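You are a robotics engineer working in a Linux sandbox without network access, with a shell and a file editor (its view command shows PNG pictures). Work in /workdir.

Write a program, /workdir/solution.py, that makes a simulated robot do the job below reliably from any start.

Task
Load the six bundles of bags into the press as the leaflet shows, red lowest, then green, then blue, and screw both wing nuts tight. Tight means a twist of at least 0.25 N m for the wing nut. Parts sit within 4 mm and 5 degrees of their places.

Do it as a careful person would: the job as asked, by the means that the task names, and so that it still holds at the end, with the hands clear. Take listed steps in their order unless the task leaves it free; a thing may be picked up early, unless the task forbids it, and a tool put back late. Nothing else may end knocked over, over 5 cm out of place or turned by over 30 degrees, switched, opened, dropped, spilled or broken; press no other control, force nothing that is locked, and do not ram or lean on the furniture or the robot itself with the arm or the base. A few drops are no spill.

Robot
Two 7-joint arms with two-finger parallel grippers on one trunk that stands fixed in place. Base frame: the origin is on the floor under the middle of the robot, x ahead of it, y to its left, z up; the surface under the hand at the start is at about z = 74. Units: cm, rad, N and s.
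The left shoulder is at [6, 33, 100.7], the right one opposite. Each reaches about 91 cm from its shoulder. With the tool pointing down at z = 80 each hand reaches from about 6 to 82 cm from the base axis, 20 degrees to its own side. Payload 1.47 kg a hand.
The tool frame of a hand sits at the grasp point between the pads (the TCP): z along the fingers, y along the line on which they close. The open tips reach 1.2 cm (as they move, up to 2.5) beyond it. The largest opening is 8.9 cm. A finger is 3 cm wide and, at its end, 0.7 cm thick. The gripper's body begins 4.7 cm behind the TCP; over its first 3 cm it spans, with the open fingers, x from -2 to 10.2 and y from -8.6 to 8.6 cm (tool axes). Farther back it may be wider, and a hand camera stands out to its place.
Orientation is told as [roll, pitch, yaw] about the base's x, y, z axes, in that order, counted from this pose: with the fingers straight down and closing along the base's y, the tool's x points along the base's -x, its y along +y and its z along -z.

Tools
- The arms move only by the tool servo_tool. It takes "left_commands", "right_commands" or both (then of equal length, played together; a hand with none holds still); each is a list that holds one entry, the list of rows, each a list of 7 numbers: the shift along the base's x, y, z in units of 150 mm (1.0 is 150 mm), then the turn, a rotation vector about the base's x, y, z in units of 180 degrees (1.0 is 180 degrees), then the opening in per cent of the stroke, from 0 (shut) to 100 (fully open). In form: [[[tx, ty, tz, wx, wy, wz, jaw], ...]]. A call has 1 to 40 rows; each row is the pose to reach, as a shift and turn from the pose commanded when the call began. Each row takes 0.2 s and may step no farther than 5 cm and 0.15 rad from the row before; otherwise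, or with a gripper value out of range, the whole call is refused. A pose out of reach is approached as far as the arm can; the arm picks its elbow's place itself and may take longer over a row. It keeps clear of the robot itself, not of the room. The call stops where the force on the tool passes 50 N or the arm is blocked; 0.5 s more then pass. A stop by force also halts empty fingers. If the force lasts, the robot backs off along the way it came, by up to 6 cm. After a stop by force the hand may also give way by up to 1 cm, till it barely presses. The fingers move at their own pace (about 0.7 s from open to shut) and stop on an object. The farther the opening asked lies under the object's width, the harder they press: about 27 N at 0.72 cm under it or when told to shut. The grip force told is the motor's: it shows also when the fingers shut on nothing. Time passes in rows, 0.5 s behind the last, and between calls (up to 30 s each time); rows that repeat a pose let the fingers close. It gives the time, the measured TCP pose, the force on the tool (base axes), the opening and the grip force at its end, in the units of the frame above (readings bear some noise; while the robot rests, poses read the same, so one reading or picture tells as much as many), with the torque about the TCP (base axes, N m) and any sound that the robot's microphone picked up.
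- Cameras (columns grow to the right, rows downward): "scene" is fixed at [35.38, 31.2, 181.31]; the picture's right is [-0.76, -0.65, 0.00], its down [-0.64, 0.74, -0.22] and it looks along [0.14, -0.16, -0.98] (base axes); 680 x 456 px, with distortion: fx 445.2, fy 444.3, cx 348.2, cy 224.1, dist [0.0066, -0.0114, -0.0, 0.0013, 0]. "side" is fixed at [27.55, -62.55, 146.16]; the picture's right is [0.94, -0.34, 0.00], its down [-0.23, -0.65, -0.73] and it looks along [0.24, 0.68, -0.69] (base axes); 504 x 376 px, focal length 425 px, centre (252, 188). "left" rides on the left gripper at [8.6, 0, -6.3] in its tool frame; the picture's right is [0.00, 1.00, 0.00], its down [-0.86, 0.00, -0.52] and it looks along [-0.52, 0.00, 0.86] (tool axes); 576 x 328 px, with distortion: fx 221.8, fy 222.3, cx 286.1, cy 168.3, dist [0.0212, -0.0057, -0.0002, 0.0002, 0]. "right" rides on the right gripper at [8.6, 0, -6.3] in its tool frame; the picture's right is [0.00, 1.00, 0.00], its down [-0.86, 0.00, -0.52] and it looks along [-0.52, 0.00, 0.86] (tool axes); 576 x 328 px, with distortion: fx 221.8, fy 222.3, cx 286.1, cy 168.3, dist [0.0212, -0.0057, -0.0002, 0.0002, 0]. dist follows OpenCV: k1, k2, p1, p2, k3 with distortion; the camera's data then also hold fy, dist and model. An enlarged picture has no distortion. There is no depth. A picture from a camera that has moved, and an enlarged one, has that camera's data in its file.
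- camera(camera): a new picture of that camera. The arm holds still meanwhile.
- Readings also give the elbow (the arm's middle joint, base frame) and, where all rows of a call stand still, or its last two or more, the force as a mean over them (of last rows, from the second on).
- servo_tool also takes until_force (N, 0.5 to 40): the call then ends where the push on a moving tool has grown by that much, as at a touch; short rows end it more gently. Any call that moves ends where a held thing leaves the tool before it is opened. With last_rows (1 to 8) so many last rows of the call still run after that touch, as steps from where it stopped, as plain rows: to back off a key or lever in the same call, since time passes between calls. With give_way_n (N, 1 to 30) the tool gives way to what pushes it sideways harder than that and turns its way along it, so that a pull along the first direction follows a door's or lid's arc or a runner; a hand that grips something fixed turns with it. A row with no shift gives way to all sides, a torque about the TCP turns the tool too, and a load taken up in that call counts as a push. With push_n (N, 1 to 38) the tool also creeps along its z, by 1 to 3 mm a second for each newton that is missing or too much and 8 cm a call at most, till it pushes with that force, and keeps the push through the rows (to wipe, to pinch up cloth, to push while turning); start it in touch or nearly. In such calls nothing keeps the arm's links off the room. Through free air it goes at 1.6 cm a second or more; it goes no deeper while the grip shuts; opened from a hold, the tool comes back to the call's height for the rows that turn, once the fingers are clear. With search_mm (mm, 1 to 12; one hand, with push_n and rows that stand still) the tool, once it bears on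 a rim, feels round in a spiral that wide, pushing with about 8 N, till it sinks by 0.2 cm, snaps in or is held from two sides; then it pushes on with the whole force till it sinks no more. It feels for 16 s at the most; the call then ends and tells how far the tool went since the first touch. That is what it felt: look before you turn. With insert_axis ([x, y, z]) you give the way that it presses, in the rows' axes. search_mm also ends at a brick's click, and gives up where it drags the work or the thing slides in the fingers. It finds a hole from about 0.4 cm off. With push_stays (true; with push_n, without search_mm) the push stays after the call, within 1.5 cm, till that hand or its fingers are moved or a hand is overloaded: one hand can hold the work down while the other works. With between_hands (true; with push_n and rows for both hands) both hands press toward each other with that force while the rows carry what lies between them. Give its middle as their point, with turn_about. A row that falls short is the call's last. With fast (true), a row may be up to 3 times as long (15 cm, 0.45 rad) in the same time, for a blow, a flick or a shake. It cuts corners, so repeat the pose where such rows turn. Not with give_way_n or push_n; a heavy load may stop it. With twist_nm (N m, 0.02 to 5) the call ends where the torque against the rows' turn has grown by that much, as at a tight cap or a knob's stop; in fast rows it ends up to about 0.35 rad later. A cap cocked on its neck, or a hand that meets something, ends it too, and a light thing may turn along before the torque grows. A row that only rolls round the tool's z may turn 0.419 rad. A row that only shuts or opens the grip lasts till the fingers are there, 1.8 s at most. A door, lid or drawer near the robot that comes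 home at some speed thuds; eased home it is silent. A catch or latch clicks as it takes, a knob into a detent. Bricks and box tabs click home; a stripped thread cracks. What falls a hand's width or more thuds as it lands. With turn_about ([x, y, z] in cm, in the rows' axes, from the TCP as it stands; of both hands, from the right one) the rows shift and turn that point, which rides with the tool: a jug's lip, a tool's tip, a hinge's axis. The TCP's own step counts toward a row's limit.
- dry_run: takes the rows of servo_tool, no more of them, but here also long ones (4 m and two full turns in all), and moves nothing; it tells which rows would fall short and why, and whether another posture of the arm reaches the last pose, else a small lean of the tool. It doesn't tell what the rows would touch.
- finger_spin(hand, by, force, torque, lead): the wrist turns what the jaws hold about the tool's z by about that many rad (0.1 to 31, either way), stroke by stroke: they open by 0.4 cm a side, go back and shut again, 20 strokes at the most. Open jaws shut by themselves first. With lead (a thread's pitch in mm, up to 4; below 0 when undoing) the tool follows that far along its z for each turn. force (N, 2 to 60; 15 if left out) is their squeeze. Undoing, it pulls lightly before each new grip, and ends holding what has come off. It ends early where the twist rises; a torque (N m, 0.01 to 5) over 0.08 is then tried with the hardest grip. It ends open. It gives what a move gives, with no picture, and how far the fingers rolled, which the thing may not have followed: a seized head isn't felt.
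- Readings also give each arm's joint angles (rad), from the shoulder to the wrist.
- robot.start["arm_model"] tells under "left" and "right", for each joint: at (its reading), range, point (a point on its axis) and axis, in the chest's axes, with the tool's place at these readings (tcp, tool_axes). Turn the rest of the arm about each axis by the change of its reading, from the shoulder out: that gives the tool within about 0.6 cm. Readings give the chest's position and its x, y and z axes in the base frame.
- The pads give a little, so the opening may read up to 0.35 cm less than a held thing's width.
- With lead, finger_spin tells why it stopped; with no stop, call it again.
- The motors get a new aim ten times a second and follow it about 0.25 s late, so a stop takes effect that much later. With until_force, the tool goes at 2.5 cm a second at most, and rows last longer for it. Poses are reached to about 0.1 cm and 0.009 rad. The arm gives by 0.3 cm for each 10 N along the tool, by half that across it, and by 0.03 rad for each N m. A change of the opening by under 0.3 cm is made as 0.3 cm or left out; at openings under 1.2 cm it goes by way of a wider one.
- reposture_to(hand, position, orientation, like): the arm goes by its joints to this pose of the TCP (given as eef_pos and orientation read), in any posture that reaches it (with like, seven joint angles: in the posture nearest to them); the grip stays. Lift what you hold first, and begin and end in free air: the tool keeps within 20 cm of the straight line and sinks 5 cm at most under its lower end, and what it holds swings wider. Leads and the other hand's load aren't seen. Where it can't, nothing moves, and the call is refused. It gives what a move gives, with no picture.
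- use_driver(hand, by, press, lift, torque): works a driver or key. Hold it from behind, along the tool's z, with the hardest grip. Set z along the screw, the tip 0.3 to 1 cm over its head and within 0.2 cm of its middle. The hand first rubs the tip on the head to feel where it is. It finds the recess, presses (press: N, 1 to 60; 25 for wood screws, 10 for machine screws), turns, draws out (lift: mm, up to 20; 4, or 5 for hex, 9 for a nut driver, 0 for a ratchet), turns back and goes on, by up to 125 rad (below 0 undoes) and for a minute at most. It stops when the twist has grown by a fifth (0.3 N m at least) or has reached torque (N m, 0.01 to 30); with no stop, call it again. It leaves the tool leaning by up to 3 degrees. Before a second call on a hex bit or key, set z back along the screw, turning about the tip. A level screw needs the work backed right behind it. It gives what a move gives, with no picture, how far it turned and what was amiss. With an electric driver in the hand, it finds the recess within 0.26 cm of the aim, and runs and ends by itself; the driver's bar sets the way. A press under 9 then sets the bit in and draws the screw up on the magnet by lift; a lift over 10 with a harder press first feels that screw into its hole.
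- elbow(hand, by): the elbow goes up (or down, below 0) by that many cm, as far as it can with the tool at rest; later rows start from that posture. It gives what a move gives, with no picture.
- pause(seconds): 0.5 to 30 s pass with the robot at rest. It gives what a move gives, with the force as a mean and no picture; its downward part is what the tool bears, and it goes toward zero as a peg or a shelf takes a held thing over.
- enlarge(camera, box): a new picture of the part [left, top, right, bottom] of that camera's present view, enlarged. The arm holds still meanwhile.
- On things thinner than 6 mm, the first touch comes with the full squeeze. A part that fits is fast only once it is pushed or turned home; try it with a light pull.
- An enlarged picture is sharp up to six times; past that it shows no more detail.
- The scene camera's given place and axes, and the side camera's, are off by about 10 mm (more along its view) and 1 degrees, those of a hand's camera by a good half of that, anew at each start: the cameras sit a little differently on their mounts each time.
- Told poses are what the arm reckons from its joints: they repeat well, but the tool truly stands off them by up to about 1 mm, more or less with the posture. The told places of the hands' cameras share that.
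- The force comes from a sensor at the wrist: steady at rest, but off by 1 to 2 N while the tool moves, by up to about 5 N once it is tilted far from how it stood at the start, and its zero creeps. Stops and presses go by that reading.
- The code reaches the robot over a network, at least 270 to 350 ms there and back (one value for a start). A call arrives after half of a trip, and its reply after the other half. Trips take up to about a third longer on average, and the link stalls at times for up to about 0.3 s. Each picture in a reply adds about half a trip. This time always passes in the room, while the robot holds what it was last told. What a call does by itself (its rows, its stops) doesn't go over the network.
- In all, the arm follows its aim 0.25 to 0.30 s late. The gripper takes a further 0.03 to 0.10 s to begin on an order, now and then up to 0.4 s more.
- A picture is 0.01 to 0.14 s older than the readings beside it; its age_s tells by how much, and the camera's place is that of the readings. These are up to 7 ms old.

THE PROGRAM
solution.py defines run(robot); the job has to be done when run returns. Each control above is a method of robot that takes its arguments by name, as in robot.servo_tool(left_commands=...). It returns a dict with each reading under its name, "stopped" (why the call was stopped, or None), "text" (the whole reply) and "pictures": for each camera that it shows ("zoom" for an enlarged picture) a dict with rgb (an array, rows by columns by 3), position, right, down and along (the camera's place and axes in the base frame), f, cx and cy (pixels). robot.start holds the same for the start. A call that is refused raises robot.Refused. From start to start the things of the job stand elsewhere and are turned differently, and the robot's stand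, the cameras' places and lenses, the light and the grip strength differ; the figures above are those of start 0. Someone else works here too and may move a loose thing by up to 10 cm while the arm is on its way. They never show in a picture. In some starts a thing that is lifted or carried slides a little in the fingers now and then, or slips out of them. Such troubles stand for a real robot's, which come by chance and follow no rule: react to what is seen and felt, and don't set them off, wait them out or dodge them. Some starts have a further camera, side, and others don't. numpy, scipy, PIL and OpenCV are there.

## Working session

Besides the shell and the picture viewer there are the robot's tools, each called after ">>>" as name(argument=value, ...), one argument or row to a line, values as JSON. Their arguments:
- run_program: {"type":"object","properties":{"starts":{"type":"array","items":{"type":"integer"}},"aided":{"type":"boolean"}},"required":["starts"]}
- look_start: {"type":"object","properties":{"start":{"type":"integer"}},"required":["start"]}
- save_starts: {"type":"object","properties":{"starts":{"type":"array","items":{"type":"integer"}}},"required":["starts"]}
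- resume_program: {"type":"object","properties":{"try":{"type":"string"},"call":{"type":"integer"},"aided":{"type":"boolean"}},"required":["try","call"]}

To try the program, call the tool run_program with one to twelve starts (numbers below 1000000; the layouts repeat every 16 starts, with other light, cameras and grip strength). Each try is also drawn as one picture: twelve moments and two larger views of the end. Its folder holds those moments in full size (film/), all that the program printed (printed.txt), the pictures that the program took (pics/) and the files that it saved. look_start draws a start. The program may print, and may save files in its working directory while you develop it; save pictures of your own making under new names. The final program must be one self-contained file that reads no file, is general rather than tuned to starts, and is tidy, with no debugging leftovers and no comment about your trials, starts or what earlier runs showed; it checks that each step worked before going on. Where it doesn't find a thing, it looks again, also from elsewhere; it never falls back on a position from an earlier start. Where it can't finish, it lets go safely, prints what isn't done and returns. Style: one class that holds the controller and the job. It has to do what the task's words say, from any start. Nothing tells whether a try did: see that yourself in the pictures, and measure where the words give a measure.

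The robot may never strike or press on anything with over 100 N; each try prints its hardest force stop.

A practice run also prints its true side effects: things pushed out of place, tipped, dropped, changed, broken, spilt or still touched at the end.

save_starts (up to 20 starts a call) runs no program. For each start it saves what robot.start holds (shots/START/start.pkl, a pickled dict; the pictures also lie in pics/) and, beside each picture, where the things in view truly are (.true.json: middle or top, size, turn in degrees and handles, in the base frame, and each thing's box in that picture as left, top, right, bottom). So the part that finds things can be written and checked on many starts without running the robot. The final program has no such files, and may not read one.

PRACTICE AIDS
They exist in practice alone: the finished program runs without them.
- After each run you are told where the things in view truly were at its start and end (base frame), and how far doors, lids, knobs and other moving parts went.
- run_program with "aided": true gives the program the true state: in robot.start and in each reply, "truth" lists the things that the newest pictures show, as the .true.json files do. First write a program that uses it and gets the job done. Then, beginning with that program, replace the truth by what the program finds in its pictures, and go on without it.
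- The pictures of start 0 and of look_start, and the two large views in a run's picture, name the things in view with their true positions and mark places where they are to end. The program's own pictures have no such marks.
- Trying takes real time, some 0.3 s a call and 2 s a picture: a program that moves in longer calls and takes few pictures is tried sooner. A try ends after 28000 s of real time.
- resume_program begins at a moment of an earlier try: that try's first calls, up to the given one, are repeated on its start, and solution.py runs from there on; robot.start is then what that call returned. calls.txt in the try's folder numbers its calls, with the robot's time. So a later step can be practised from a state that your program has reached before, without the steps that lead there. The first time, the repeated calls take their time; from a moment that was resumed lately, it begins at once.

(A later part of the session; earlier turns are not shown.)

```bash
cd /workdir; cat src/e_base.py
```

```text
# ---------------------------------------------------------------- the controller and the job

TABLE = 74.0
HIGH = 104.0            # the hands travel no lower than this
EASY = 5.0              # a way that costs less is neither cramped nor strained
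TIGHT = 0.38            # the twist to which the wing nuts are screwed
OVER_NUT = tip(1.9) + 0.35      # from a nut's foot up to the hand that turns it
AROUND_WINGS = 5.8      # the opening that passes a nut's wings
PATIENCE = 6000.0       # seconds
SIDES = ("left", "right")
RESTS = {               # how the small parts may rest: height over the table, and whether on their side
    "washer": [(PEG, False), (0, False)], "buffer": [(0, False), (0, True)], "nut": [(0, True), (0, False)]}
SWINGS = {"left": (0, -0.5, -1, 0.5, 1), "right": (0, -0.6, 0.6)}       # rolls of the upper arm to choose from


class Mishap(Exception):
    """A step did not go as it should have."""


class PressLoader:
    def __init__(self, robot):
        self.robot, self.state = robot, robot.start
        self.arms = [Record(side=side, chain=joint_chain(robot.start, side), opening=OPEN, load=None, hold=None,
                            grip=None, bias=None, way=None,
                            mount=inverse(reading(robot.start, side)) @ camera_pose(robot.start["pictures"][side]),
                            gain=colour_gain(robot.start["pictures"][side]["rgb"])) for side in SIDES]
        self.parts, self.stack, self.bed = [], [], None
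        self.edges, self.clutter = None, None
        self.random, self.mishaps = np.random.default_rng(0), 0
        self.visits = 0

    # ------------------------------------------------------------ readings and plain moves

    def pose(self, arm):
        return reading(self.state, arm.side)

    def angles(self, arm):
        return np.array(self.state[f"{arm.side}_joint angles"])

    def other(self, arm):
        return self.arms[arm is self.arms[0]]

    def gap(self, arm):
        return self.state[f"{arm.side}_finger_gap"]

    def call(self, control, **arguments):
        try:
            self.state = control(**arguments)
        except self.robot.Refused as refusal:
            raise Mishap(str(refusal)) from refusal

    def play(self, arm, steps, **options):
        """Run rows of (shift, turn, opening). Tells whether a guard among the options ended them."""
        rows = [[*(np.asarray(shift) / 15), *(np.asarray(twist) / np.pi), np.clip(100 * opening / OPEN, 0, 100)]
                for shift, twist, opening in steps]
        self.call(self.robot.servo_tool, **{f"{arm.side}_commands": [np.array(rows).tolist()]}, **options)
        arm.opening = steps[-1][2]
        if self.state["stopped"] and not options:
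            raise Mishap(self.state["stopped"])
        return bool(self.state["stopped"])

    def move(self, arm, goal, pace=3.5, **options):
        start = self.pose(arm)
        shift, twist = (goal - start)[:3, 3], turn_of(goal[:3, :3] @ start[:3, :3].T)
        count = min(38, int(max(np.linalg.norm(shift) / pace, np.linalg.norm(twist) / 0.12)) + 1)
        shares = np.r_[np.arange(1, count + 1) / count, [] if options else [1, 1]]
        return self.play(arm, [(shift * share, twist * share, arm.opening) for share in shares], **options)

    def lift(self, arm, height, **options):
        return self.move(arm, shifted(self.pose(arm), UP * height), **options)

    def set_opening(self, arm, opening):
        if abs(opening - arm.opening) > 0.01:
            self.play(arm, [(np.zeros(3), np.zeros(3), opening)] * 2)

    def look(self, arm, at=None, zoom=1.0):
        """A view from the arm's camera, enlarged around a point if one is given."""
        hand = self.pose(arm)
        blockers = [(gripper(round(self.gap(arm), 1)).in_view, hand)]
        if at is None:
            return make_view(self.robot.camera(camera=arm.side)["pictures"][arm.side], hand @ arm.mount, arm.gain, blockers)
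        whole = self.robot.start["pictures"][arm.side]
        size = np.array(whole["rgb"].shape[1::-1])
        middle = project(Record(pose=hand @ arm.mount, focal=whole["f"], centre=size / 2), at)
        corner = np.clip(middle - size / zoom / 2, 0, size - size / zoom)
        box = np.r_[corner, corner + size / zoom].astype(int).tolist()
        return make_view(self.robot.enlarge(camera=arm.side, box=box)["pictures"]["zoom"], hand @ arm.mount, arm.gain, blockers)

    # ------------------------------------------------------------ keeping clear

    def things(self, *but):
        """The shapes and poses of the parts whose places are known, except those in a hand or named."""
        but = [*but, *(arm.load for arm in self.arms)]
        return [(KINDS[part.name].shape, part.pose) for part in self.parts if part not in but]

    def room_around(self, points):
        """How far the points are from the walls and from the clutter."""
        room = (self.edges[:3, 3] - points @ self.edges[:3, :3].T).min(-1)
        if self.clutter is None:
            return room
        cubes = np.moveaxis(points - (*ROOM_LOW, TABLE), -1, 0)
        return np.minimum(room, ndimage.map_coordinates(self.clutter, cubes, order=1, mode="nearest"))

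    def clearances(self, shape, pose, things):
        """How far a shape stays from the table, from the room, and from each of the things that are near."""
        points, middle = apply(pose, shape.points), apply(pose, shape.middle)
        found = [points[:, 2].min() - TABLE, self.room_around(points).min()]
        for other, place in things:
            back = inverse(place)
            if distances(other, apply(back, middle[None]))[0] < shape.radius + 2:
                ours, theirs = apply(back, points), apply(inverse(pose) @ place, other.points)
                found.append(min(distances(other, ours[near_box(other, ours, 2.5)]).min(initial=9),
                                 distances(shape, theirs[near_box(shape, theirs, 2.5)]).min(initial=9)))
        return np.array(found)

    def arm_clearance(self, arm, path, things):
        """How far the arm's links stay from the room and the things, at each posture of a path."""
        balls = arm_balls(arm.chain, path)
        room = np.minimum(self.room_around(balls), balls[..., 2] - TABLE)
        for shape, pose in things:
            room = np.minimum(room, distances(shape, apply(inverse(pose), balls.reshape(-1, 3))).reshape(room.shape))
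        return (room - BALLS[:, 4]).min(1)

    def hand_risk(self, hand, opening, things):
        """A cost for how near the hand comes to anything at this pose; infinite if too near."""
        shapes = gripper(round(opening, 1))
        body = self.clearances(shapes.body, hand, things)
        if body.min() < 0.45:
            return np.inf
        fingers = self.clearances(shapes.fingers, hand, things)
        return 2 * np.maximum(0, 0.7 - fingers[1:]).sum() + np.maximum(0, 2 - body).sum() if fingers.min() > 0.04 else np.inf

    # ------------------------------------------------------------ planning ways

    def cheapest(self, options):
        """Of (least cost, function that works out a plan), the plan that is about the cheapest; None if none is good.

        After mishaps the choice is loosened, so that the same one isn't met again and again.
        """
        best, least = None, np.inf
        extras = self.random.random(len(options)) * min(4, max(0, self.mishaps - 1))
        for number in np.argsort(extras + [bound for bound, _ in options]):
            bound, work_out = options[number]
            if not bound + extras[number] + 0.5 < least:
                break
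            plan = work_out()
            if plan.cost + extras[number] < least:
                best, least = plan, plan.cost + extras[number]
        return best

    def follow(self, arm, angles, waypoints, counts):
        """The postures that the servo will pass on its way through the poses, for many ways at once."""
        path, arrived = [angles], np.ones(len(angles), bool)
        for start, end, count in zip(waypoints, waypoints[1:], counts):
            twist = turn_of(end[:, :3, :3] @ start[:, :3, :3].transpose(0, 2, 1))
            for share in np.arange(1, count + 1) / count:
                goals = start + share * (end - start)
                goals[:, :3, :3] = Rotation.from_rotvec(share * twist).as_matrix() @ start[:, :3, :3]
                angles, there = pursue(arm.chain, angles, goals, 3)
                path.append(angles)
                arrived &= there
        path = np.stack(path, 1)
        jerk = np.abs(np.diff(path, axis=1)).max((1, 2))
        cost = strain(arm.chain, path).max(1) + 5 * np.maximum(0, jerk - 0.2)
        return path, np.where(arrived, cost, np.inf)

    def descents(self, arm, goals, rise, asides):
        """For each goal, ways down to it from travelling height: the postures along them and their costs."""
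        inward = (arm.chain.points[0] - goals[:, :3, 3]) * (1, 1, 0)
        inward /= np.linalg.norm(inward, axis=1)[:, None]
        hovers = goals.copy()
        hovers[:, 2, 3] += rise
        lookouts = hovers.copy()
        lookouts[:, :3, 3] += asides
        variants = list(product(SWINGS[arm.side], (0, 4, 9, 14)))
        paths, costs = np.zeros((len(goals), len(variants), 13, 7)), np.full((len(goals), len(variants)), np.inf)
        which, variant = np.nonzero(postures(arm.chain, goals)[1][:, None] & np.ones(len(variants), bool))
        if len(which):
            swings, pulls = np.array(variants)[variant].T
            highs = lookouts[which]
            highs[:, :3, 3] += pulls[:, None] * inward[which]
            highs[:, 2, 3] = np.maximum(highs[:, 2, 3], HIGH)
            angles, reached = postures(arm.chain, highs, swings)
            path, cost = self.follow(arm, angles, [highs, lookouts[which], hovers[which], goals[which]], (5, 2, 5))
            paths[which, variant], costs[which, variant] = path, np.where(reached, cost + 0.04 * pulls, np.inf)
        return paths, costs

    def way_finder(self, arm, goals, rise, opening, things, load=None, asides=0):
        """The least costs that the goals may have, and a function that gives a goal's true cost and clear way."""
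        _, first, index = np.unique(goals.reshape(-1, 16).round(2) + 0.0, axis=0, return_index=True, return_inverse=True)
        goals, asides, index = goals[first], (np.zeros((len(goals), 3)) + asides)[first], index.ravel()
        paths, costs = self.descents(arm, goals, rise, asides)
        berth = self.berth(self.other(arm))

        def risk_along(hands):
            worst = 0
            for hand in hands:
                worst = max(worst, self.hand_risk(hand, opening, things)) if worst < np.inf else worst
            return worst

        @lru_cache(None)
        def clear_way(number, grip):
            best, goal = Record(cost=np.inf), goals[number]
            risk = self.hand_risk(goal, opening, things) if np.linalg.norm((goal[:3, 3] - berth)[:2]) > 25 else np.inf
            if risk < np.inf:
                risk += risk_along(shifted(goal, UP * height) for height in np.linspace(0, rise, int(rise / 2) + 1)[1:])
            for variant in np.argsort(costs[number]):
                cost, path = costs[number, variant] + risk, paths[number, variant]
                if not cost < best.cost:
                    break
                room = self.arm_clearance(arm, path, things).min()
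                cost += 0.5 * max(0, 4 - room)
                if room > 1.2 and cost < best.cost:
                    hands = forward(arm.chain, path[:6])[0]
                    cost += risk_along(hands[::-1])
                    if cost < best.cost and (load is None or all(
                            self.clearances(load, hand @ np.reshape(grip, (4, 4)), things).min() > 0.8 for hand in hands)):
                        best = Record(cost=cost, path=path, high=hands[0], goal=goal, rise=rise, aside=asides[number])
            return best

        def way(number, grip=UPRIGHT):
            return clear_way(index[number], tuple(grip.ravel().round(2)))

        return costs.min(1)[index], way

    def hand_room(self, arm, path):
        """How far the hand and its load stay from everything, the other hand too, at each posture of a path."""
        things, shapes, room = self.things(), gripper(round(self.gap(arm), 1)), []
        other = self.pose(self.other(arm))[:3, 3]
        for hand in forward(arm.chain, path)[0]:
            carried = [(KINDS[arm.load.name].shape, hand @ arm.grip)] if arm.load else []
            room.append(min(np.linalg.norm(hand[:3, 3] - other) - 20, *(self.clearances(shape, pose, things).min()
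                            for shape, pose in [(shapes.fingers, hand), (shapes.body, hand), *carried])))
        return np.array(room)

    def travel(self, arm, end):
        """Go by the joints to a posture at travelling height, by way of another if the direct way isn't clear."""
        start, things = self.angles(arm), self.things()
        middle, random = (start + end) / 2, self.random
        vias = start + random.uniform(0, 1, (400, 1)) * (end - start) + random.normal(0, 0.25, (400, 7)) * (1, 1, 1, 1, 0, 1, 0)
        vias = np.r_[[middle], vias[np.isfinite(strain(arm.chain, vias))]]
        paths = np.concatenate([np.linspace(start, vias, 12, axis=1), np.linspace(vias, end, 12, axis=1)[:, 1:]], 1)
        room = self.arm_clearance(arm, paths.reshape(-1, 7), things).reshape(paths.shape[:2])
        lack = np.maximum(0, np.minimum(2.5, np.linspace(room[0, 0], room[0, -1], 23)) - room)
        sunk = room.min(1) < min(1.2, room[0, 0] - 0.1, room[0, -1] - 0.1)
        costs = np.linalg.norm(np.diff(paths, axis=1)[..., :6], axis=2).sum(1) + lack.max(1) + 10 * sunk
        costs[0] -= 0.7
        needed = min(2, self.hand_room(arm, np.array([start, end])).min() - 0.3)
        for number in np.argsort(costs)[:40]:
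            if room[number].min() > min(1.2, room[0, 0] - 0.5) and self.hand_room(arm, paths[number]).min() > needed:
                for station in [vias[number], end] if number else [end]:
                    self.swing_to(arm, station)
                return
        raise Mishap("there is no clear way")

    def swing_to(self, arm, end):
        """Move the joints evenly, in pieces that are short enough for the hand's way to be nearly straight."""
        path = np.linspace(self.angles(arm), end, 9)
        hands = forward(arm.chain, path)[0]
        points = hands[:, :3, 3]
        if (np.linalg.norm(points - np.linspace(points[0], points[-1], 9), axis=1).max() > 14
                or points[:, 2].min() < points[[0, -1], 2].min() - 3):
            self.swing_to(arm, path[4])
        orientation = Rotation.from_matrix(hands[-1, :3, :3] @ HAND_DOWN).as_euler("xyz")
        try:
            self.call(self.robot.reposture_to, hand=arm.side, position=points[-1].tolist(),
                      orientation=orientation.tolist(), like=end.tolist())
        except Mishap:
            if not arm.load:
                raise
            any(self.move(arm, hand, until_force=8) for hand in forward(arm.chain, np.linspace(self.angles(arm), end, 7)[1:])[0])
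        if self.state["stopped"]:
            raise Mishap(self.state["stopped"])

    def travel_to_any(self, arm, goals, costs):
        """Go to the cheapest of these poses that the arm can take up in the clear. Tells whether there was one."""
        ways, things = [], self.things()
        for swing in SWINGS[arm.side]:
            angles, reached = postures(arm.chain, np.array(goals), swing)
            room = self.arm_clearance(arm, angles, things)
            cost = costs + strain(arm.chain, angles) + 0.5 * np.maximum(0, 4 - room)
            ways += [(cost[n], angles[n], goals[n]) for n in np.flatnonzero(reached & (room > 1.5) & np.isfinite(cost))]
        clear = (angles for _, angles, goal in sorted(ways, key=lambda way: way[0])
                 if self.clearances(gripper(OPEN).body, goal, things).min() > 2.5)
        for angles in islice(clear, 3):
            with suppress(Mishap):
                self.travel(arm, angles)
                return True
        return False

    def berth(self, arm, share=1.0):
        return np.array([30, arm.chain.points[0, 1] * share, 110])

    def park(self, arm):
        if np.linalg.norm((self.pose(arm)[:3, 3] - self.berth(arm))[:2]) > 12:
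            shares = np.array([1.15, 1, 0.85, 0.7])
            self.travel_to_any(arm, [frame(self.berth(arm, share), tool_axes(0)) for share in shares], -3 * shares)

    # ------------------------------------------------------------ getting to know the cell

    def view_of(self, arm, point, distance, variety=0.0):
        """A view from travelling height, as straight down on the point as the arm can give; None if it can't."""
        out = bearing(point - arm.chain.points[0])
        goals, costs = [], []
        for side, lean in product(np.arange(-3, 4) * 30 * DEG, np.array([15, 31, 45, 58]) * DEG):
            axes = tool_axes(out + side, lean)
            sight = axes @ arm.mount[:3, 2]
            goal = frame(point + sight * distance / sight[2] - axes @ arm.mount[:3, 3], axes)
            goals.append(shifted(goal, UP * max(0, HIGH + 1 - goal[2, 3])))
            costs.append(3 * np.arccos(-sight[2]) + 0.3 * abs(side) + variety * self.random.random())
        self.park(self.other(arm))
        self.set_opening(arm, OPEN)
        return self.look(arm) if self.travel_to_any(arm, goals, np.array(costs)) else None

    def calibrate(self, arm, views):
        """Find how the camera sits on the hand from views of the bed, and put the views right."""
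        shape = KINDS["bed"].shape
        marks = np.array([(x, y, 2) for x in (-10, 10) for y in (-5, 5)] + [(x, 0, ROD_TOP) for x in (-ROD, ROD)])
        hands = [view.pose @ inverse(arm.mount) for view in views]
        for doubt in (1.0, 0.4):
            seen, near = [], self.bed.pose[:3, 3]
            for view, hand in zip(views, hands):
                for _, guess in spot([view], "bed", TABLE, near - 4, near + 4)[:1]:
                    found = fit([view], shape, guess, doubt * np.array([0.5, 0.5, 1, DEG, DEG, 2.5 * DEG]), searches=(1, 0.5, 0.2))
                    if found.support > 0.7 and found.points > 600:
                        local = inverse(view.pose) @ found.pose
                        seen.append((hand @ arm.mount, local, (25 / np.linalg.norm(local[:3, 3])) ** 2))
            if len(seen) < 3:
                raise Mishap("the bed can't be measured")

            def changed(x):
                return frame(x[:3], turn(x[3:6])), self.bed.pose @ flat(x[6], x[7], 0, x[8])

            def misses(x):
                change, bed = changed(x)
                pairs = [(camera @ change @ local, weight) for camera, local, weight in seen]
                return np.r_[np.concatenate([weight * (apply(pose, marks * np.sign(pose[:3, 0] @ bed[:3, 0]) ** np.array([1, 1, 0]))
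                                                       - apply(bed, marks)).ravel() for pose, weight in pairs]), 0.03 * x[:3], 2 * x[3:6]]

            change, self.bed.pose = changed(least_squares(misses, np.zeros(9), loss="soft_l1", f_scale=0.1).x)
            arm.mount = arm.mount @ change
            for view, hand in zip(views, hands):
                view.pose = hand @ arm.mount

    def first_look(self, arm):
        """Find the bed and calibrate the arm's camera on it."""
        shoulder, views = arm.chain.points[0], []
        for x, share in ((50, 0.55), (68, 0.1), (68, 0.8)):
            views += filter(None, [self.view_of(arm, np.array([x, shoulder[1] * share, TABLE]), 47)])
            beds = spot(views, "bed", TABLE, (25, -70), (100, 70))
            if self.bed is None and beds and beds[0][0] > 0.55:
                self.bed = Record(name="bed", pose=beds[0][1], seat=UPRIGHT)
                self.parts, self.stack = [self.bed], [self.bed]
            if self.bed:
                break
        else:
            raise Mishap("the press bed is nowhere to be seen")
        out = self.bed.pose[:3, 3] - shoulder
        place = shoulder + heading(bearing(out)) * min(np.hypot(*out[:2]), 61)
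        for side in np.array([-140, -50, 50, 140]) * DEG:
            if self.travel_to_any(arm, [frame((*place[:2], HIGH), tool_axes(bearing(out) + side))], np.zeros(1)):
                views.append(self.look(arm))
        self.calibrate(arm, views)
        return views

    def survey(self):
        """Calibrate both cameras, and learn where the walls, the parts and all other things are."""
        pictures = self.robot.start["pictures"].values()
        self.edges = table_edges([make_view(each, camera_pose(each), colour_gain(each["rgb"])) for each in pictures], TABLE)
        self.edges[:, 3] -= 4
        views = []
        for arm, inner in zip(self.arms, (1, 2)):
            views += self.first_look(arm)
            self.edges[inner] = table_edges(views, TABLE)[inner]
            outer = np.sign(arm.chain.points[0, 1]) * min(self.edges[inner, 3] - 11, 42)
            for x, y in ((74, 0.3 * outer), (79, outer)):
                views += filter(None, [self.view_of(arm, np.array([x, y, TABLE]), 40)])
        self.edges = table_edges(views, TABLE)
        for name in KINDS:
            self.take_stock(name, views)
        views += self.search(self.bed.pose[:3, 3], views)
        self.clutter = clutter_field(views, self.things(), self.edges, TABLE)
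        return views

    def resting(self, name, pose, views, blockers):
        """Fit a part that rests near this pose to the better of the two nearest views. A nut may have rolled."""
        shape = KINDS[name].shape
        middle = apply(pose, shape.middle)
        views = [view for view in views if in_sight(view, apply(pose, shape.points[::5]), view.blockers).mean() > 0.3]
        views.sort(key=lambda view: np.linalg.norm(view.pose[:3, 3] - middle))
        yaw = 0.01 if is_round(name, lies(pose)) else 3 if shape.radius > 4 else 10
        spread = [0.35, 0.35, 0.05, 0.2 * DEG, 0.2 * DEG, yaw * DEG]
        rolls = np.array([0, -WING_DOWN, WING_DOWN]) - roll_of(pose) if name == "nut" and lies(pose) else [0]
        fits = [fit([view], shape, pose @ flat(0, 0, 0, roll), spread, blockers=blockers)
                for view, roll in product(views[:2], rolls)]
        return max(fits, key=lambda each: each.support * each.points ** 0.3, default=Record(support=0.0, points=0))

    def missing(self, name):
        return KINDS[name].count - sum(part.name == name for part in self.parts)

    def take_stock(self, name, views):
        """Add the missing parts of this kind that the views show."""
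        strips = [part for part in self.parts if part.name == "strip"]
        found = []
        for height, lying in RESTS.get(name, [(0, False)]) if self.missing(name) else ():
            for score, guess in spot(views, name, TABLE + height, (18, -75), (100, 70), lying, self.things()):
                if name == "washer" and strips and (height == PEG) != beside(KINDS["strip"].shape, strips[0].pose, guess[:3, 3], 0):
                    continue
                seen = self.resting(name, guess, views, self.things())
                if score * seen.support ** 2 > 0.4:
                    found.append((score * seen.support ** 2, seen.pose))
        for _, pose in sorted(found, key=lambda each: -each[0]):
            middle = apply(pose, KINDS[name].shape.middle)
            if self.missing(name) and all(np.linalg.norm(middle - apply(part.pose, KINDS[name].shape.middle)) > 2.5
                                          for part in self.parts if part.name == name):
                self.parts.append(Record(name=name, pose=pose, seat=None, moves=0, tight=False))

    def gone(self, part, view):
        """Whether the view shows bare table where the part was."""
        shape = KINDS[part.name].shape
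        points = apply(part.pose, shape.middle + 0.7 * (shape.points - shape.middle))
        return sampled(view.masks["bare"], project(view, points)[None]).mean() > (0.75 if part.name == "nut" else 0.4)

    def search(self, near, earlier=()):
        """Look for the missing parts, first around a point and then from ever farther places. Gives the views."""
        near, views = np.r_[near[:2], TABLE], []
        places = level_grid((38, -48), (80, 45), TABLE, 20).reshape(-1, 3)
        places = places[np.argsort(np.linalg.norm(places - near, axis=1))]
        for number, point in enumerate([near, near, *places]):
            if not any(self.missing(layer.name) for layer in LAYERS):
                break
            arms = sorted(self.arms, key=lambda arm: np.linalg.norm(arm.chain.points[0] - point))
            view = self.view_of(arms[number == 1], point, 38, variety=min(number, 2))
            if view:
                views.append(view)
                self.parts = [part for part in self.parts if part not in self.loose() or not self.gone(part, view)]
                for name in KINDS:
                    self.take_stock(name, [view])
        return views
```

```bash
cd /workdir; cat src/f_plan.py
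```

```text
    # ------------------------------------------------------------ choosing what to carry, how and where

    def loose(self, name=None):
        return [part for part in self.parts if part.seat is None and part.name != "strip" and name in (None, part.name)]

    def table_places(self, part):
        """A few free places on the table, handy for both arms, where the part may wait."""
        shape, things, places, chosen = KINDS[part.name].shape, self.things(part), [], []
        rest = ON_ITS_SIDE[part.name] @ flat(0, 0, 0, roll_of(part.pose)) if lies(part.pose) else UPRIGHT
        later = sum(self.things_when_due(part), [])
        handy, along = self.bed.pose[:3, 3] - (14, 0, 0), bearing(self.bed.pose[:3, 0])
        points = level_grid((30, -40), (66, 50), TABLE, 3).reshape(-1, 3)
        for point in points[np.argsort(np.linalg.norm(points - handy, axis=1))]:
            if len(chosen) < 3 and all(np.linalg.norm(point - other) > 11 for other in chosen + [part.pose[:3, 3]]):
                here = []
                for angle in np.arange(8) * np.pi / 4:
                    pose = flat(*point, along + angle) @ rest
                    if pose[0, 2] > -0.3 and self.clearances(shape, pose, things)[1:].min() > 2.2:
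                        here.append(Record(pose=pose, seat=None, threaded=False, rise=HOVER,
                                           cost=0.05 * np.linalg.norm(point - handy) + abs(np.sin(angle))))
                if here and self.pick_cost(part.name, here[0].pose, later, EASY) < EASY:
                    chosen.append(point)
                    places += here
        return places

    def asides(self, arm, name, goals):
        """How far beside the rods a plate has to hover so that the camera sees their tips."""
        across = self.bed.pose[:3, 1] * {"board": 6, "top board": 6, "beam": 4}.get(name, 0)
        away = -goals[:, :3, 0] - 0.3 * heading(bearing(self.bed.pose[:3, 3] - arm.chain.points[0]))
        return np.sign(away @ across)[:, None] * across

    def carrying_options(self, arm, part, places):
        """Every way for this arm to bring the part to one of the places: (least cost, function that works it out)."""
        shape, things = KINDS[part.name].shape, self.things(part)
        if arm.load is part:
            how, grips, bounds = arm.hold, [arm.grip], np.zeros(1)
        else:
            how = hold_for(part.name, part.pose)
            hands, costs = grasps(part.pose, how, TABLE)
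            bounds, pick = self.way_finder(arm, hands, how.rise, how.width + 1.2, things)
            grips, bounds = [inverse(hand) @ part.pose for hand in hands], bounds + costs
        pairs = [(number, place, place.pose @ inverse(grips[number]))
                 for number in np.flatnonzero(np.isfinite(bounds)) for place in places]
        pairs = [pair for pair in pairs if pair[2][2, 2] < 0.1]
        if not pairs:
            return []
        goals = np.array([goal for _, _, goal in pairs])
        put_bounds, put = self.way_finder(arm, goals, places[0].rise, how.width + 0.6, things, shape,
                                          self.asides(arm, part.name, goals) * places[0].threaded)

        def work_out(pair):
            number, place, _ = pairs[pair]
            plan = Record(arm=arm, part=part, hold=how, grip=grips[number], place=place, cost=place.cost)
            if arm.load is not part:
                plan.pick = pick(number)
                plan.cost += costs[number] + plan.pick.cost
            if plan.cost < np.inf:
                plan.put = put(pair, plan.grip)
                plan.cost += plan.put.cost
            return plan

        return [(bounds[number] + place.cost + put_bounds[pair], partial(work_out, pair))
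                for pair, (number, place, _) in enumerate(pairs)]

    def best_plan(self, parts, places):
        """The best way to bring one of the parts to one of the places; None if there is none."""
        options = []
        for part, arm in product(parts, self.arms):
            strays = [(KINDS[other.name].shape, other.pose) for other in self.loose() if other is not part]
            free = [place for place in places if self.clearances(KINDS[part.name].shape, place.pose, strays)[2:].min(initial=9) > 0]
            if all(each.load is None for each in self.arms) or arm.load is part:
                options += self.carrying_options(arm, part, free)
        return self.cheapest(options)

    def pick_cost(self, name, pose, things, limit=np.inf):
        """How hard it would be to pick a part at this pose from among these things; it stops at an easy way."""
        how, best = hold_for(name, pose), np.inf
        hands, _ = grasps(pose, how, TABLE)
        for arm in sorted(self.arms, key=lambda arm: np.linalg.norm(arm.chain.points[0] - pose[:3, 3])):
            bounds, way = self.way_finder(arm, hands, how.rise, how.width + 1.2, things)
            for number in np.argsort(bounds):
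                if bounds[number] < min(best, limit):
                    best = min(best, way(number).cost)
                if best < EASY:
                    return best
        return best

    def things_when_due(self, part):
        """What will stand about when the part is due: the things beside the press, and the stack so far."""
        names = [layer.name for layer in LAYERS]
        due = len(names) - 1 - names[::-1].index(part.name)
        gone = [other for other in self.loose() if other.name not in names[due:]]
        stack = [(KINDS[layer.name].shape, self.bed.pose @ seat) for layer in LAYERS[:due] for seat in layer.seats]
        return self.things(part, *gone, *self.stack[1:]), stack

    def slides(self, part):
        """Shifts along the table after which the part can be picked up, or slid on to where it can.

        Each comes with the loose parts that are in its way.
        """
        shape, others = KINDS[part.name].shape, [other for other in self.loose() if other is not part]
        fixed = self.things(part, *others)
        home, found = bearing(self.bed.pose[:3, 3] * (0, 1, 0) - part.pose[:3, 3]), []

        def room(things, legs, first):
            corners = np.cumsum([np.zeros(3), *legs], 0)
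            steps = np.concatenate([np.linspace(a, b, int(np.linalg.norm(b - a)) + 1) for a, b in zip(corners, corners[1:])])
            rooms = [self.clearances(shape, shifted(part.pose, step), things)[first:].min(initial=9) for step in steps]
            return min(rooms) - min(0.6, rooms[0] - 0.1), rooms[-1]

        ways = [[length * heading(home + angle * DEG)]
                for length, angle in [(0, 0), *product((2.5, 5, 8, 12, 16), range(-100, 101, 25))]]
        ways += [[aside * heading(angle * DEG), length * heading(np.pi)]
                 for aside, angle, length in product((4, 8, 12, 16), (-90, -70, 70, 90), (10, 16))]
        for legs in ways:
            reach = min(np.hypot(*(part.pose[:3, 3] + legs[0] - arm.chain.points[0])[:2]) for arm in self.arms)
            if (len(legs) == 1 or reach < 82) and room(fixed, legs, 1)[0] > 0:
                rooms = [room([(KINDS[other.name].shape, other.pose)], legs, 2) for other in others]
                blockers = [other for other, (under_way, at_end) in zip(others, rooms) if under_way < 0 or at_end < 1.2]
                found.append((np.linalg.norm(legs, axis=1).sum() + 10 * len(legs) + 15 * len(blockers), legs, blockers))
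        for _, legs, blockers in sorted(found, key=lambda each: each[0]):
            end, things = shifted(part.pose, sum(legs)), self.things(part, *blockers)
            doubts = (0, -12 * DEG, 12 * DEG) if legs[0].any() and not is_round(part.name, lies(end)) else (0,)
            if all(self.pick_cost(part.name, turned(end, UP * doubt, end[:3, 3]), things, EASY) < EASY for doubt in doubts):
                yield legs[0], blockers

    def dragging_plan(self, part, shift):
        """How to slide a part with the fingertips pressed on its top; None if there is no way."""
        shape, things = KINDS[part.name].shape, self.things(part)
        top = apply(part.pose, UP * 0.6) + UP * 0.95 if lies(part.pose) else apply(part.pose, UP * shape.size[2])
        opening = 2.4 if "bundle" in part.name else 0
        hands = np.array([fingertips_on(top, tool_axes(side, lean), opening)
                          for side, lean in product(np.arange(16) * np.pi / 8, np.array([-35, -20, 0, 20, 35, 45, 53]) * DEG)])

        def work_out(arm, way, number):
            press = way(number)
            if press.cost == np.inf:
                return press
            end = shifted(press.goal, shift)
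            waypoints = [pose[None] for pose in (press.goal, end, shifted(end, UP * HOVER), press.high)]
            (path,), (cost,) = self.follow(arm, press.path[-1:], waypoints, (6, 3, 5))
            cost += press.cost + max(self.hand_risk(hand, opening, things) for hand in forward(arm.chain, path)[0])
            return Record(arm=arm, part=part, press=press, shift=shift, opening=opening,
                          cost=cost if self.arm_clearance(arm, path, things).min() > 1.2 else np.inf)

        options = []
        for arm in self.arms:
            bounds, way = self.way_finder(arm, hands, HOVER, opening, things)
            options += [(bound, partial(work_out, arm, way, number)) for number, bound in enumerate(bounds)]
        return self.cheapest(options)

    def make_way(self, part, waiting=()):
        """Set the part aside, slide it, or do so with a part that is in its way. Tells whether anything was done."""
        part.moves += 1
        effort = self.pick_cost(part.name, part.pose, self.things(part))
        plan = self.best_plan([part], self.table_places(part)) if effort < np.inf else None
        for shift, blockers in islice(self.slides(part), 0 if plan and effort < EASY else 4):
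            if blockers:
                if len(waiting) < 2 and blockers[0] not in waiting and self.make_way(blockers[0], (*waiting, part)):
                    return True
            elif shift.any() and (drag := self.dragging_plan(part, shift)):
                self.drag(drag)
                return True
        if plan:
            self.carry(plan)
        return bool(plan)

    def free_seats(self, layer):
        return [seat for seat in layer.seats if not any(np.allclose(part.seat[:3, 3], seat[:3, 3]) for part in self.stack)]

    def places_in(self, layer):
        """The free seats of a layer, at every turn that fits. `release` is where the hand lets go, in the bed's frame."""
        turns, threaded, places = 18 if layer.name in LET_GO else 2, "bundle" not in layer.name, []
        for seat, number in product(self.free_seats(layer), range(turns)):
            seat = seat @ flat(0, 0, 0, 2 * np.pi * number / turns)
            release = shifted(seat, UP * (LET_GO.get(layer.name, seat[2, 3]) - seat[2, 3]))
            places.append(Record(pose=self.bed.pose @ release, seat=seat, release=release, threaded=threaded, cost=0.0,
                                 rise=ROD_TOP + 2.5 - release[2, 3] if threaded else HOVER))
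        return places

    def bring(self, parts, places):
        """Carry one of the parts to one of the places, or else do something that makes this easier."""
        plan = self.best_plan(parts, places)
        if plan and (plan.cost < 2 * EASY or plan.part.moves > 1):
            return self.carry(plan)
        if not any(self.make_way(part) for part in ([plan.part] if plan else sorted(parts, key=lambda part: part.moves))):
            if not plan:
                raise Mishap(f"there is no way to fetch a {parts[0].name}")
            self.carry(plan)
```

```bash
cd /workdir; cat src/g_carry.py
```

```text
    # ------------------------------------------------------------ picking up and putting down

    def feel(self, arm, goal, pace=0.5):
        """Go toward the goal till the hand is there or bears on something. Gives how far above it the hand ends."""
        self.move(arm, goal, pace, until_force=2.5)
        self.check_hold(arm)
        return self.pose(arm)[2, 3] - goal[2, 3]

    def holds(self, arm):
        return arm.load is not None and self.gap(arm) > arm.hold.width - 0.6 and self.state[f"{arm.side}_grip_force"] > 1.0

    def check_hold(self, arm):
        if arm.load and not self.holds(arm):
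            raise Mishap(f"the {arm.load.name} is not in the fingers")

    def look_at(self, arm, part):
        shape = KINDS[part.name].shape
        pose = self.pose(arm) @ arm.grip if arm.load is part else part.pose
        return self.look(arm, apply(pose, shape.middle), 2) if shape.radius < 4 else self.look(arm)

    def measure_resting(self, arm, part):
        """Measure a loose part afresh. Gives its change of pose; it counts as missing if it isn't there."""
        seen = self.resting(part.name, part.pose, [self.look_at(arm, part)], self.things(part))
        if seen.support < 0.55:
            self.parts.remove(part)
            raise Mishap(f"the {part.name} is not where it was")
        change, part.pose = seen.pose @ inverse(part.pose), seen.pose
        if change[2, 2] < np.cos(WING_DOWN / 2):
            raise Mishap(f"the {part.name} has rolled")
        return change

    def measure_grip(self, arm, view, doubt):
        """See how the load sits in the fingers."""
        hand, shape = self.pose(arm), KINDS[arm.load.name].shape
        spread = np.array([0.5, 0.1, 0.4, DEG, 6 * DEG, DEG])
        for wider in (1, 3):
            seen = fit([view], shape, hand @ shifted(arm.grip, arm.bias), doubt * spread * wider ** np.array([1, 0, 1, 0, 1, 0]), hand[:3, :3])
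            if seen.support > 0.6:
                arm.grip = shifted(inverse(hand) @ seen.pose, -arm.bias)
                return
        raise Mishap(f"the {arm.load.name} can't be made out in the fingers")

    def allow_for_squeeze(self, arm):
        """A squeezed part looks smaller and so farther off: learn by how much, while its height is still known."""
        hand, middle = self.pose(arm), KINDS[arm.load.name].shape.middle
        self.measure_grip(arm, self.look_at(arm, arm.load), 0.5)
        sight = apply(arm.grip, middle) - arm.mount[:3, 3]
        error = (apply(hand @ arm.grip, middle) - apply(arm.load.pose, middle))[2]
        arm.bias = sight * np.clip(error / min(hand[2, :3] @ sight, -3), -0.03, 0.06)
        arm.grip = shifted(arm.grip, -arm.bias)

    def measure_bed(self, arm, view, place, doubt):
        """Where the view shows the bed to be: by the rods, or else by the tray that the place lies in."""
        base = self.bed if place.threaded else next(part for part in self.stack[::-1] if "bundle" not in part.name)
        blockers = self.things(base) + ([(KINDS[arm.load.name].shape, self.pose(arm) @ arm.grip)] if arm.load else [])
        seen = fit([view], KINDS[base.name].shape, self.bed.pose @ base.seat,
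                   doubt * np.array([0.4, 0.4, 0.2, 0.3 * DEG, 0.3 * DEG, 1.5 * DEG]), blockers=blockers)
        if doubt == 1 and seen.points < 150:
            return self.bed.pose
        if seen.support < 0.5 or np.linalg.norm((seen.pose - self.bed.pose @ base.seat)[:3, 3]) > 0.7:
            raise Mishap("the press is not where it was")
        return seen.pose @ inverse(base.seat)

    def descend(self, arm, way, opening):
        """Take the empty hand along a way till it hovers over the goal."""
        self.park(self.other(arm))
        self.set_opening(arm, opening)
        self.travel(arm, way.path[0])
        arm.way = way
        self.move(arm, shifted(way.goal, UP * way.rise))

    def approach(self, arm, part, way, opening):
        """Hover over a resting part and measure it afresh. Gives the way's goal, put right for that."""
        self.descend(arm, way, opening)
        goal = self.measure_resting(arm, part) @ way.goal
        self.move(arm, shifted(goal, UP * way.rise))
        return goal

    def withdraw(self, arm):
        """Go straight up, and back to where the arm's way began."""
        if arm.way:
            height = arm.way.goal[2, 3] + arm.way.rise - self.pose(arm)[2, 3]
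            if height > 0.5:
                self.lift(arm, height, pace=1.5)
            self.move(arm, arm.way.high)
            arm.way = None

    def pick(self, plan):
        arm, part = plan.arm, plan.part
        goal = self.approach(arm, part, plan.pick, plan.hold.width + 1.2)
        left, before = self.feel(arm, goal), part.pose
        self.measure_resting(arm, part)
        if left > 0.3 or apart(before, part.pose, KINDS[part.name].shape) > 0.8:
            raise Mishap(f"the fingers don't fit around the {part.name}")
        arm.load, arm.hold, arm.grip, arm.bias = part, plan.hold, inverse(self.pose(arm)) @ part.pose, np.zeros(3)
        self.set_opening(arm, plan.hold.width - plan.hold.squeeze)
        self.check_hold(arm)
        if part.name == "buffer":
            self.allow_for_squeeze(arm)
        self.lift(arm, 3, pace=0.7)
        self.withdraw(arm)
        self.check_hold(arm)

    def aim(self, plan, doubt):
        """Measure the load and its place. Gives the hand's pose that brings the two together."""
        arm, place = plan.arm, plan.place
        view = self.look_at(arm, plan.part) if doubt < 1 else self.look(arm)
        self.measure_grip(arm, view, doubt)
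        if apart(arm.grip, plan.grip, KINDS[plan.part.name].shape) > 0.8:
            raise Mishap(f"the {plan.part.name} has shifted in the fingers")
        return (place.pose if place.seat is None else self.measure_bed(arm, view, place, doubt) @ place.release) @ inverse(arm.grip)

    def lower(self, arm, goal, slack, beyond, pace=0.5):
        """Lower the load to within `slack` of the goal. Where it catches, lift it and try again a little aside."""
        aim, centre, caught, tries = goal, goal, np.inf, 0
        while True:
            height = self.feel(arm, shifted(aim, -UP * beyond), pace) - beyond
            say("height", round(height, 2))
            if height < slack + min(0.15, 0.04 * tries):
                return
            if height < caught - 0.5:
                centre, caught, tries = aim, height, 0
            tries += 1
            if tries > 10:
                raise Mishap(f"the {arm.load.name} does not go down to its place")
            aim = shifted(centre, 0.08 * np.sqrt(tries) * heading(2.4 * tries))
            aim = turned(aim, UP * (tries // 3) * (-1) ** tries * 0.25 * DEG, (aim @ arm.grip)[:3, 3])
            self.lift(arm, 0.7)
            self.move(arm, shifted(aim, UP * (height + 0.7)))

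    def deliver(self, plan):
        arm, part, way, place = plan.arm, plan.part, plan.put, plan.place
        self.park(self.other(arm))
        self.travel(arm, way.path[0])
        self.check_hold(arm)
        goal = self.aim(plan, 1.0)
        arm.way = way
        self.move(arm, shifted(goal, UP * way.rise + way.aside))
        goal = self.aim(plan, 0.6)
        if part.name in LET_GO and place.threaded:
            self.move(arm, shifted(goal, UP * (way.rise - 1.9)), pace=1)
            self.lower(arm, goal, 0.45, 0, pace=0.14)
        else:
            self.move(arm, shifted(goal, UP * way.rise), pace=2)
            self.lower(arm, goal, *((0.4, 0.1) if place.threaded else (0.12, 0.6) if place.seat is not None else (0.5, 0.8)))
        part.pose, arm.load = place.pose, None
        self.set_opening(arm, arm.hold.width + 0.6)
        self.lift(arm, 2, pace=0.7)
        self.lift(arm, way.rise - 2, pace=2)
        if place.seat is not None:
            self.check_seat(arm, part, place)
        self.withdraw(arm)

    def check_seat(self, arm, part, place):
        """Count the part as loaded if it is seen in its seat. The beam may rock, and the rings with it."""
        view, shape = self.look(arm), KINDS[part.name].shape
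        bed = self.measure_bed(arm, view, place, 0.6)
        seat = bed @ (place.release if part.name == "nut" else place.seat)
        rocking = part.name in LET_GO
        seen = fit([view], shape, seat, [0.25, 0.25, 0.4 if rocking else 0.15, 1.5 * DEG, 1.5 * DEG,
                                         (0.01 if is_round(part.name) else 8 if rocking else 2) * DEG], blockers=self.things(part))
        offset = apply(seen.pose, shape.middle) - apply(seat, shape.middle)
        change = turn_of(seen.pose[:3, :3] @ seat[:3, :3].T)
        askew = np.linalg.norm(change[:2] if rocking else change)
        say("seat", part.name, round(seen.support, 2), seen.points, offset.round(2), round(askew / DEG, 1))
        limits = (0.4, 0.95 if rocking else 0.6, 7 * DEG) if place.threaded else (0.28, 0.15, 2.2 * DEG)
        part.pose = self.bed.pose @ inverse(bed) @ seen.pose
        if seen.support < 0.55:
            self.parts.remove(part)
        if seen.support < 0.55 or (np.array([np.hypot(*offset[:2]), offset[2], askew]) > limits).any():
            raise Mishap(f"the {part.name} is not in its seat")
        part.seat = place.seat
        self.stack.append(part)

    def carry(self, plan):
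        if plan.arm.load is None:
            self.pick(plan)
        self.deliver(plan)

    def drag(self, plan):
        arm, part = plan.arm, plan.part
        goal = self.approach(arm, part, plan.press, plan.opening)
        if 0.2 < self.feel(arm, shifted(goal, -UP * 0.8)) < 1.4:
            self.move(arm, shifted(self.pose(arm), plan.shift), pace=0.5, push_n=4, insert_axis=[0, 0, -1])
        self.withdraw(arm)
        self.parts.remove(part)
        self.search(part.pose[:3, 3] + plan.shift)

    def recover(self):
        """After a mishap: get the hands clear, and find out what is held and where the loose parts now are."""
        self.state = self.robot.pause(seconds=1.0)
        arm = max(self.arms, key=lambda arm: (arm.way is not None, arm.load is not None, self.pose(arm)[0, 3]))
        near = self.pose(arm)[:3, 3]
        if arm.load and not self.holds(arm):
            self.parts.remove(arm.load)
            arm.load = None
            self.set_opening(arm, arm.hold.width + 0.6)
        self.withdraw(arm)
        if not arm.load:
            self.search(near)
```

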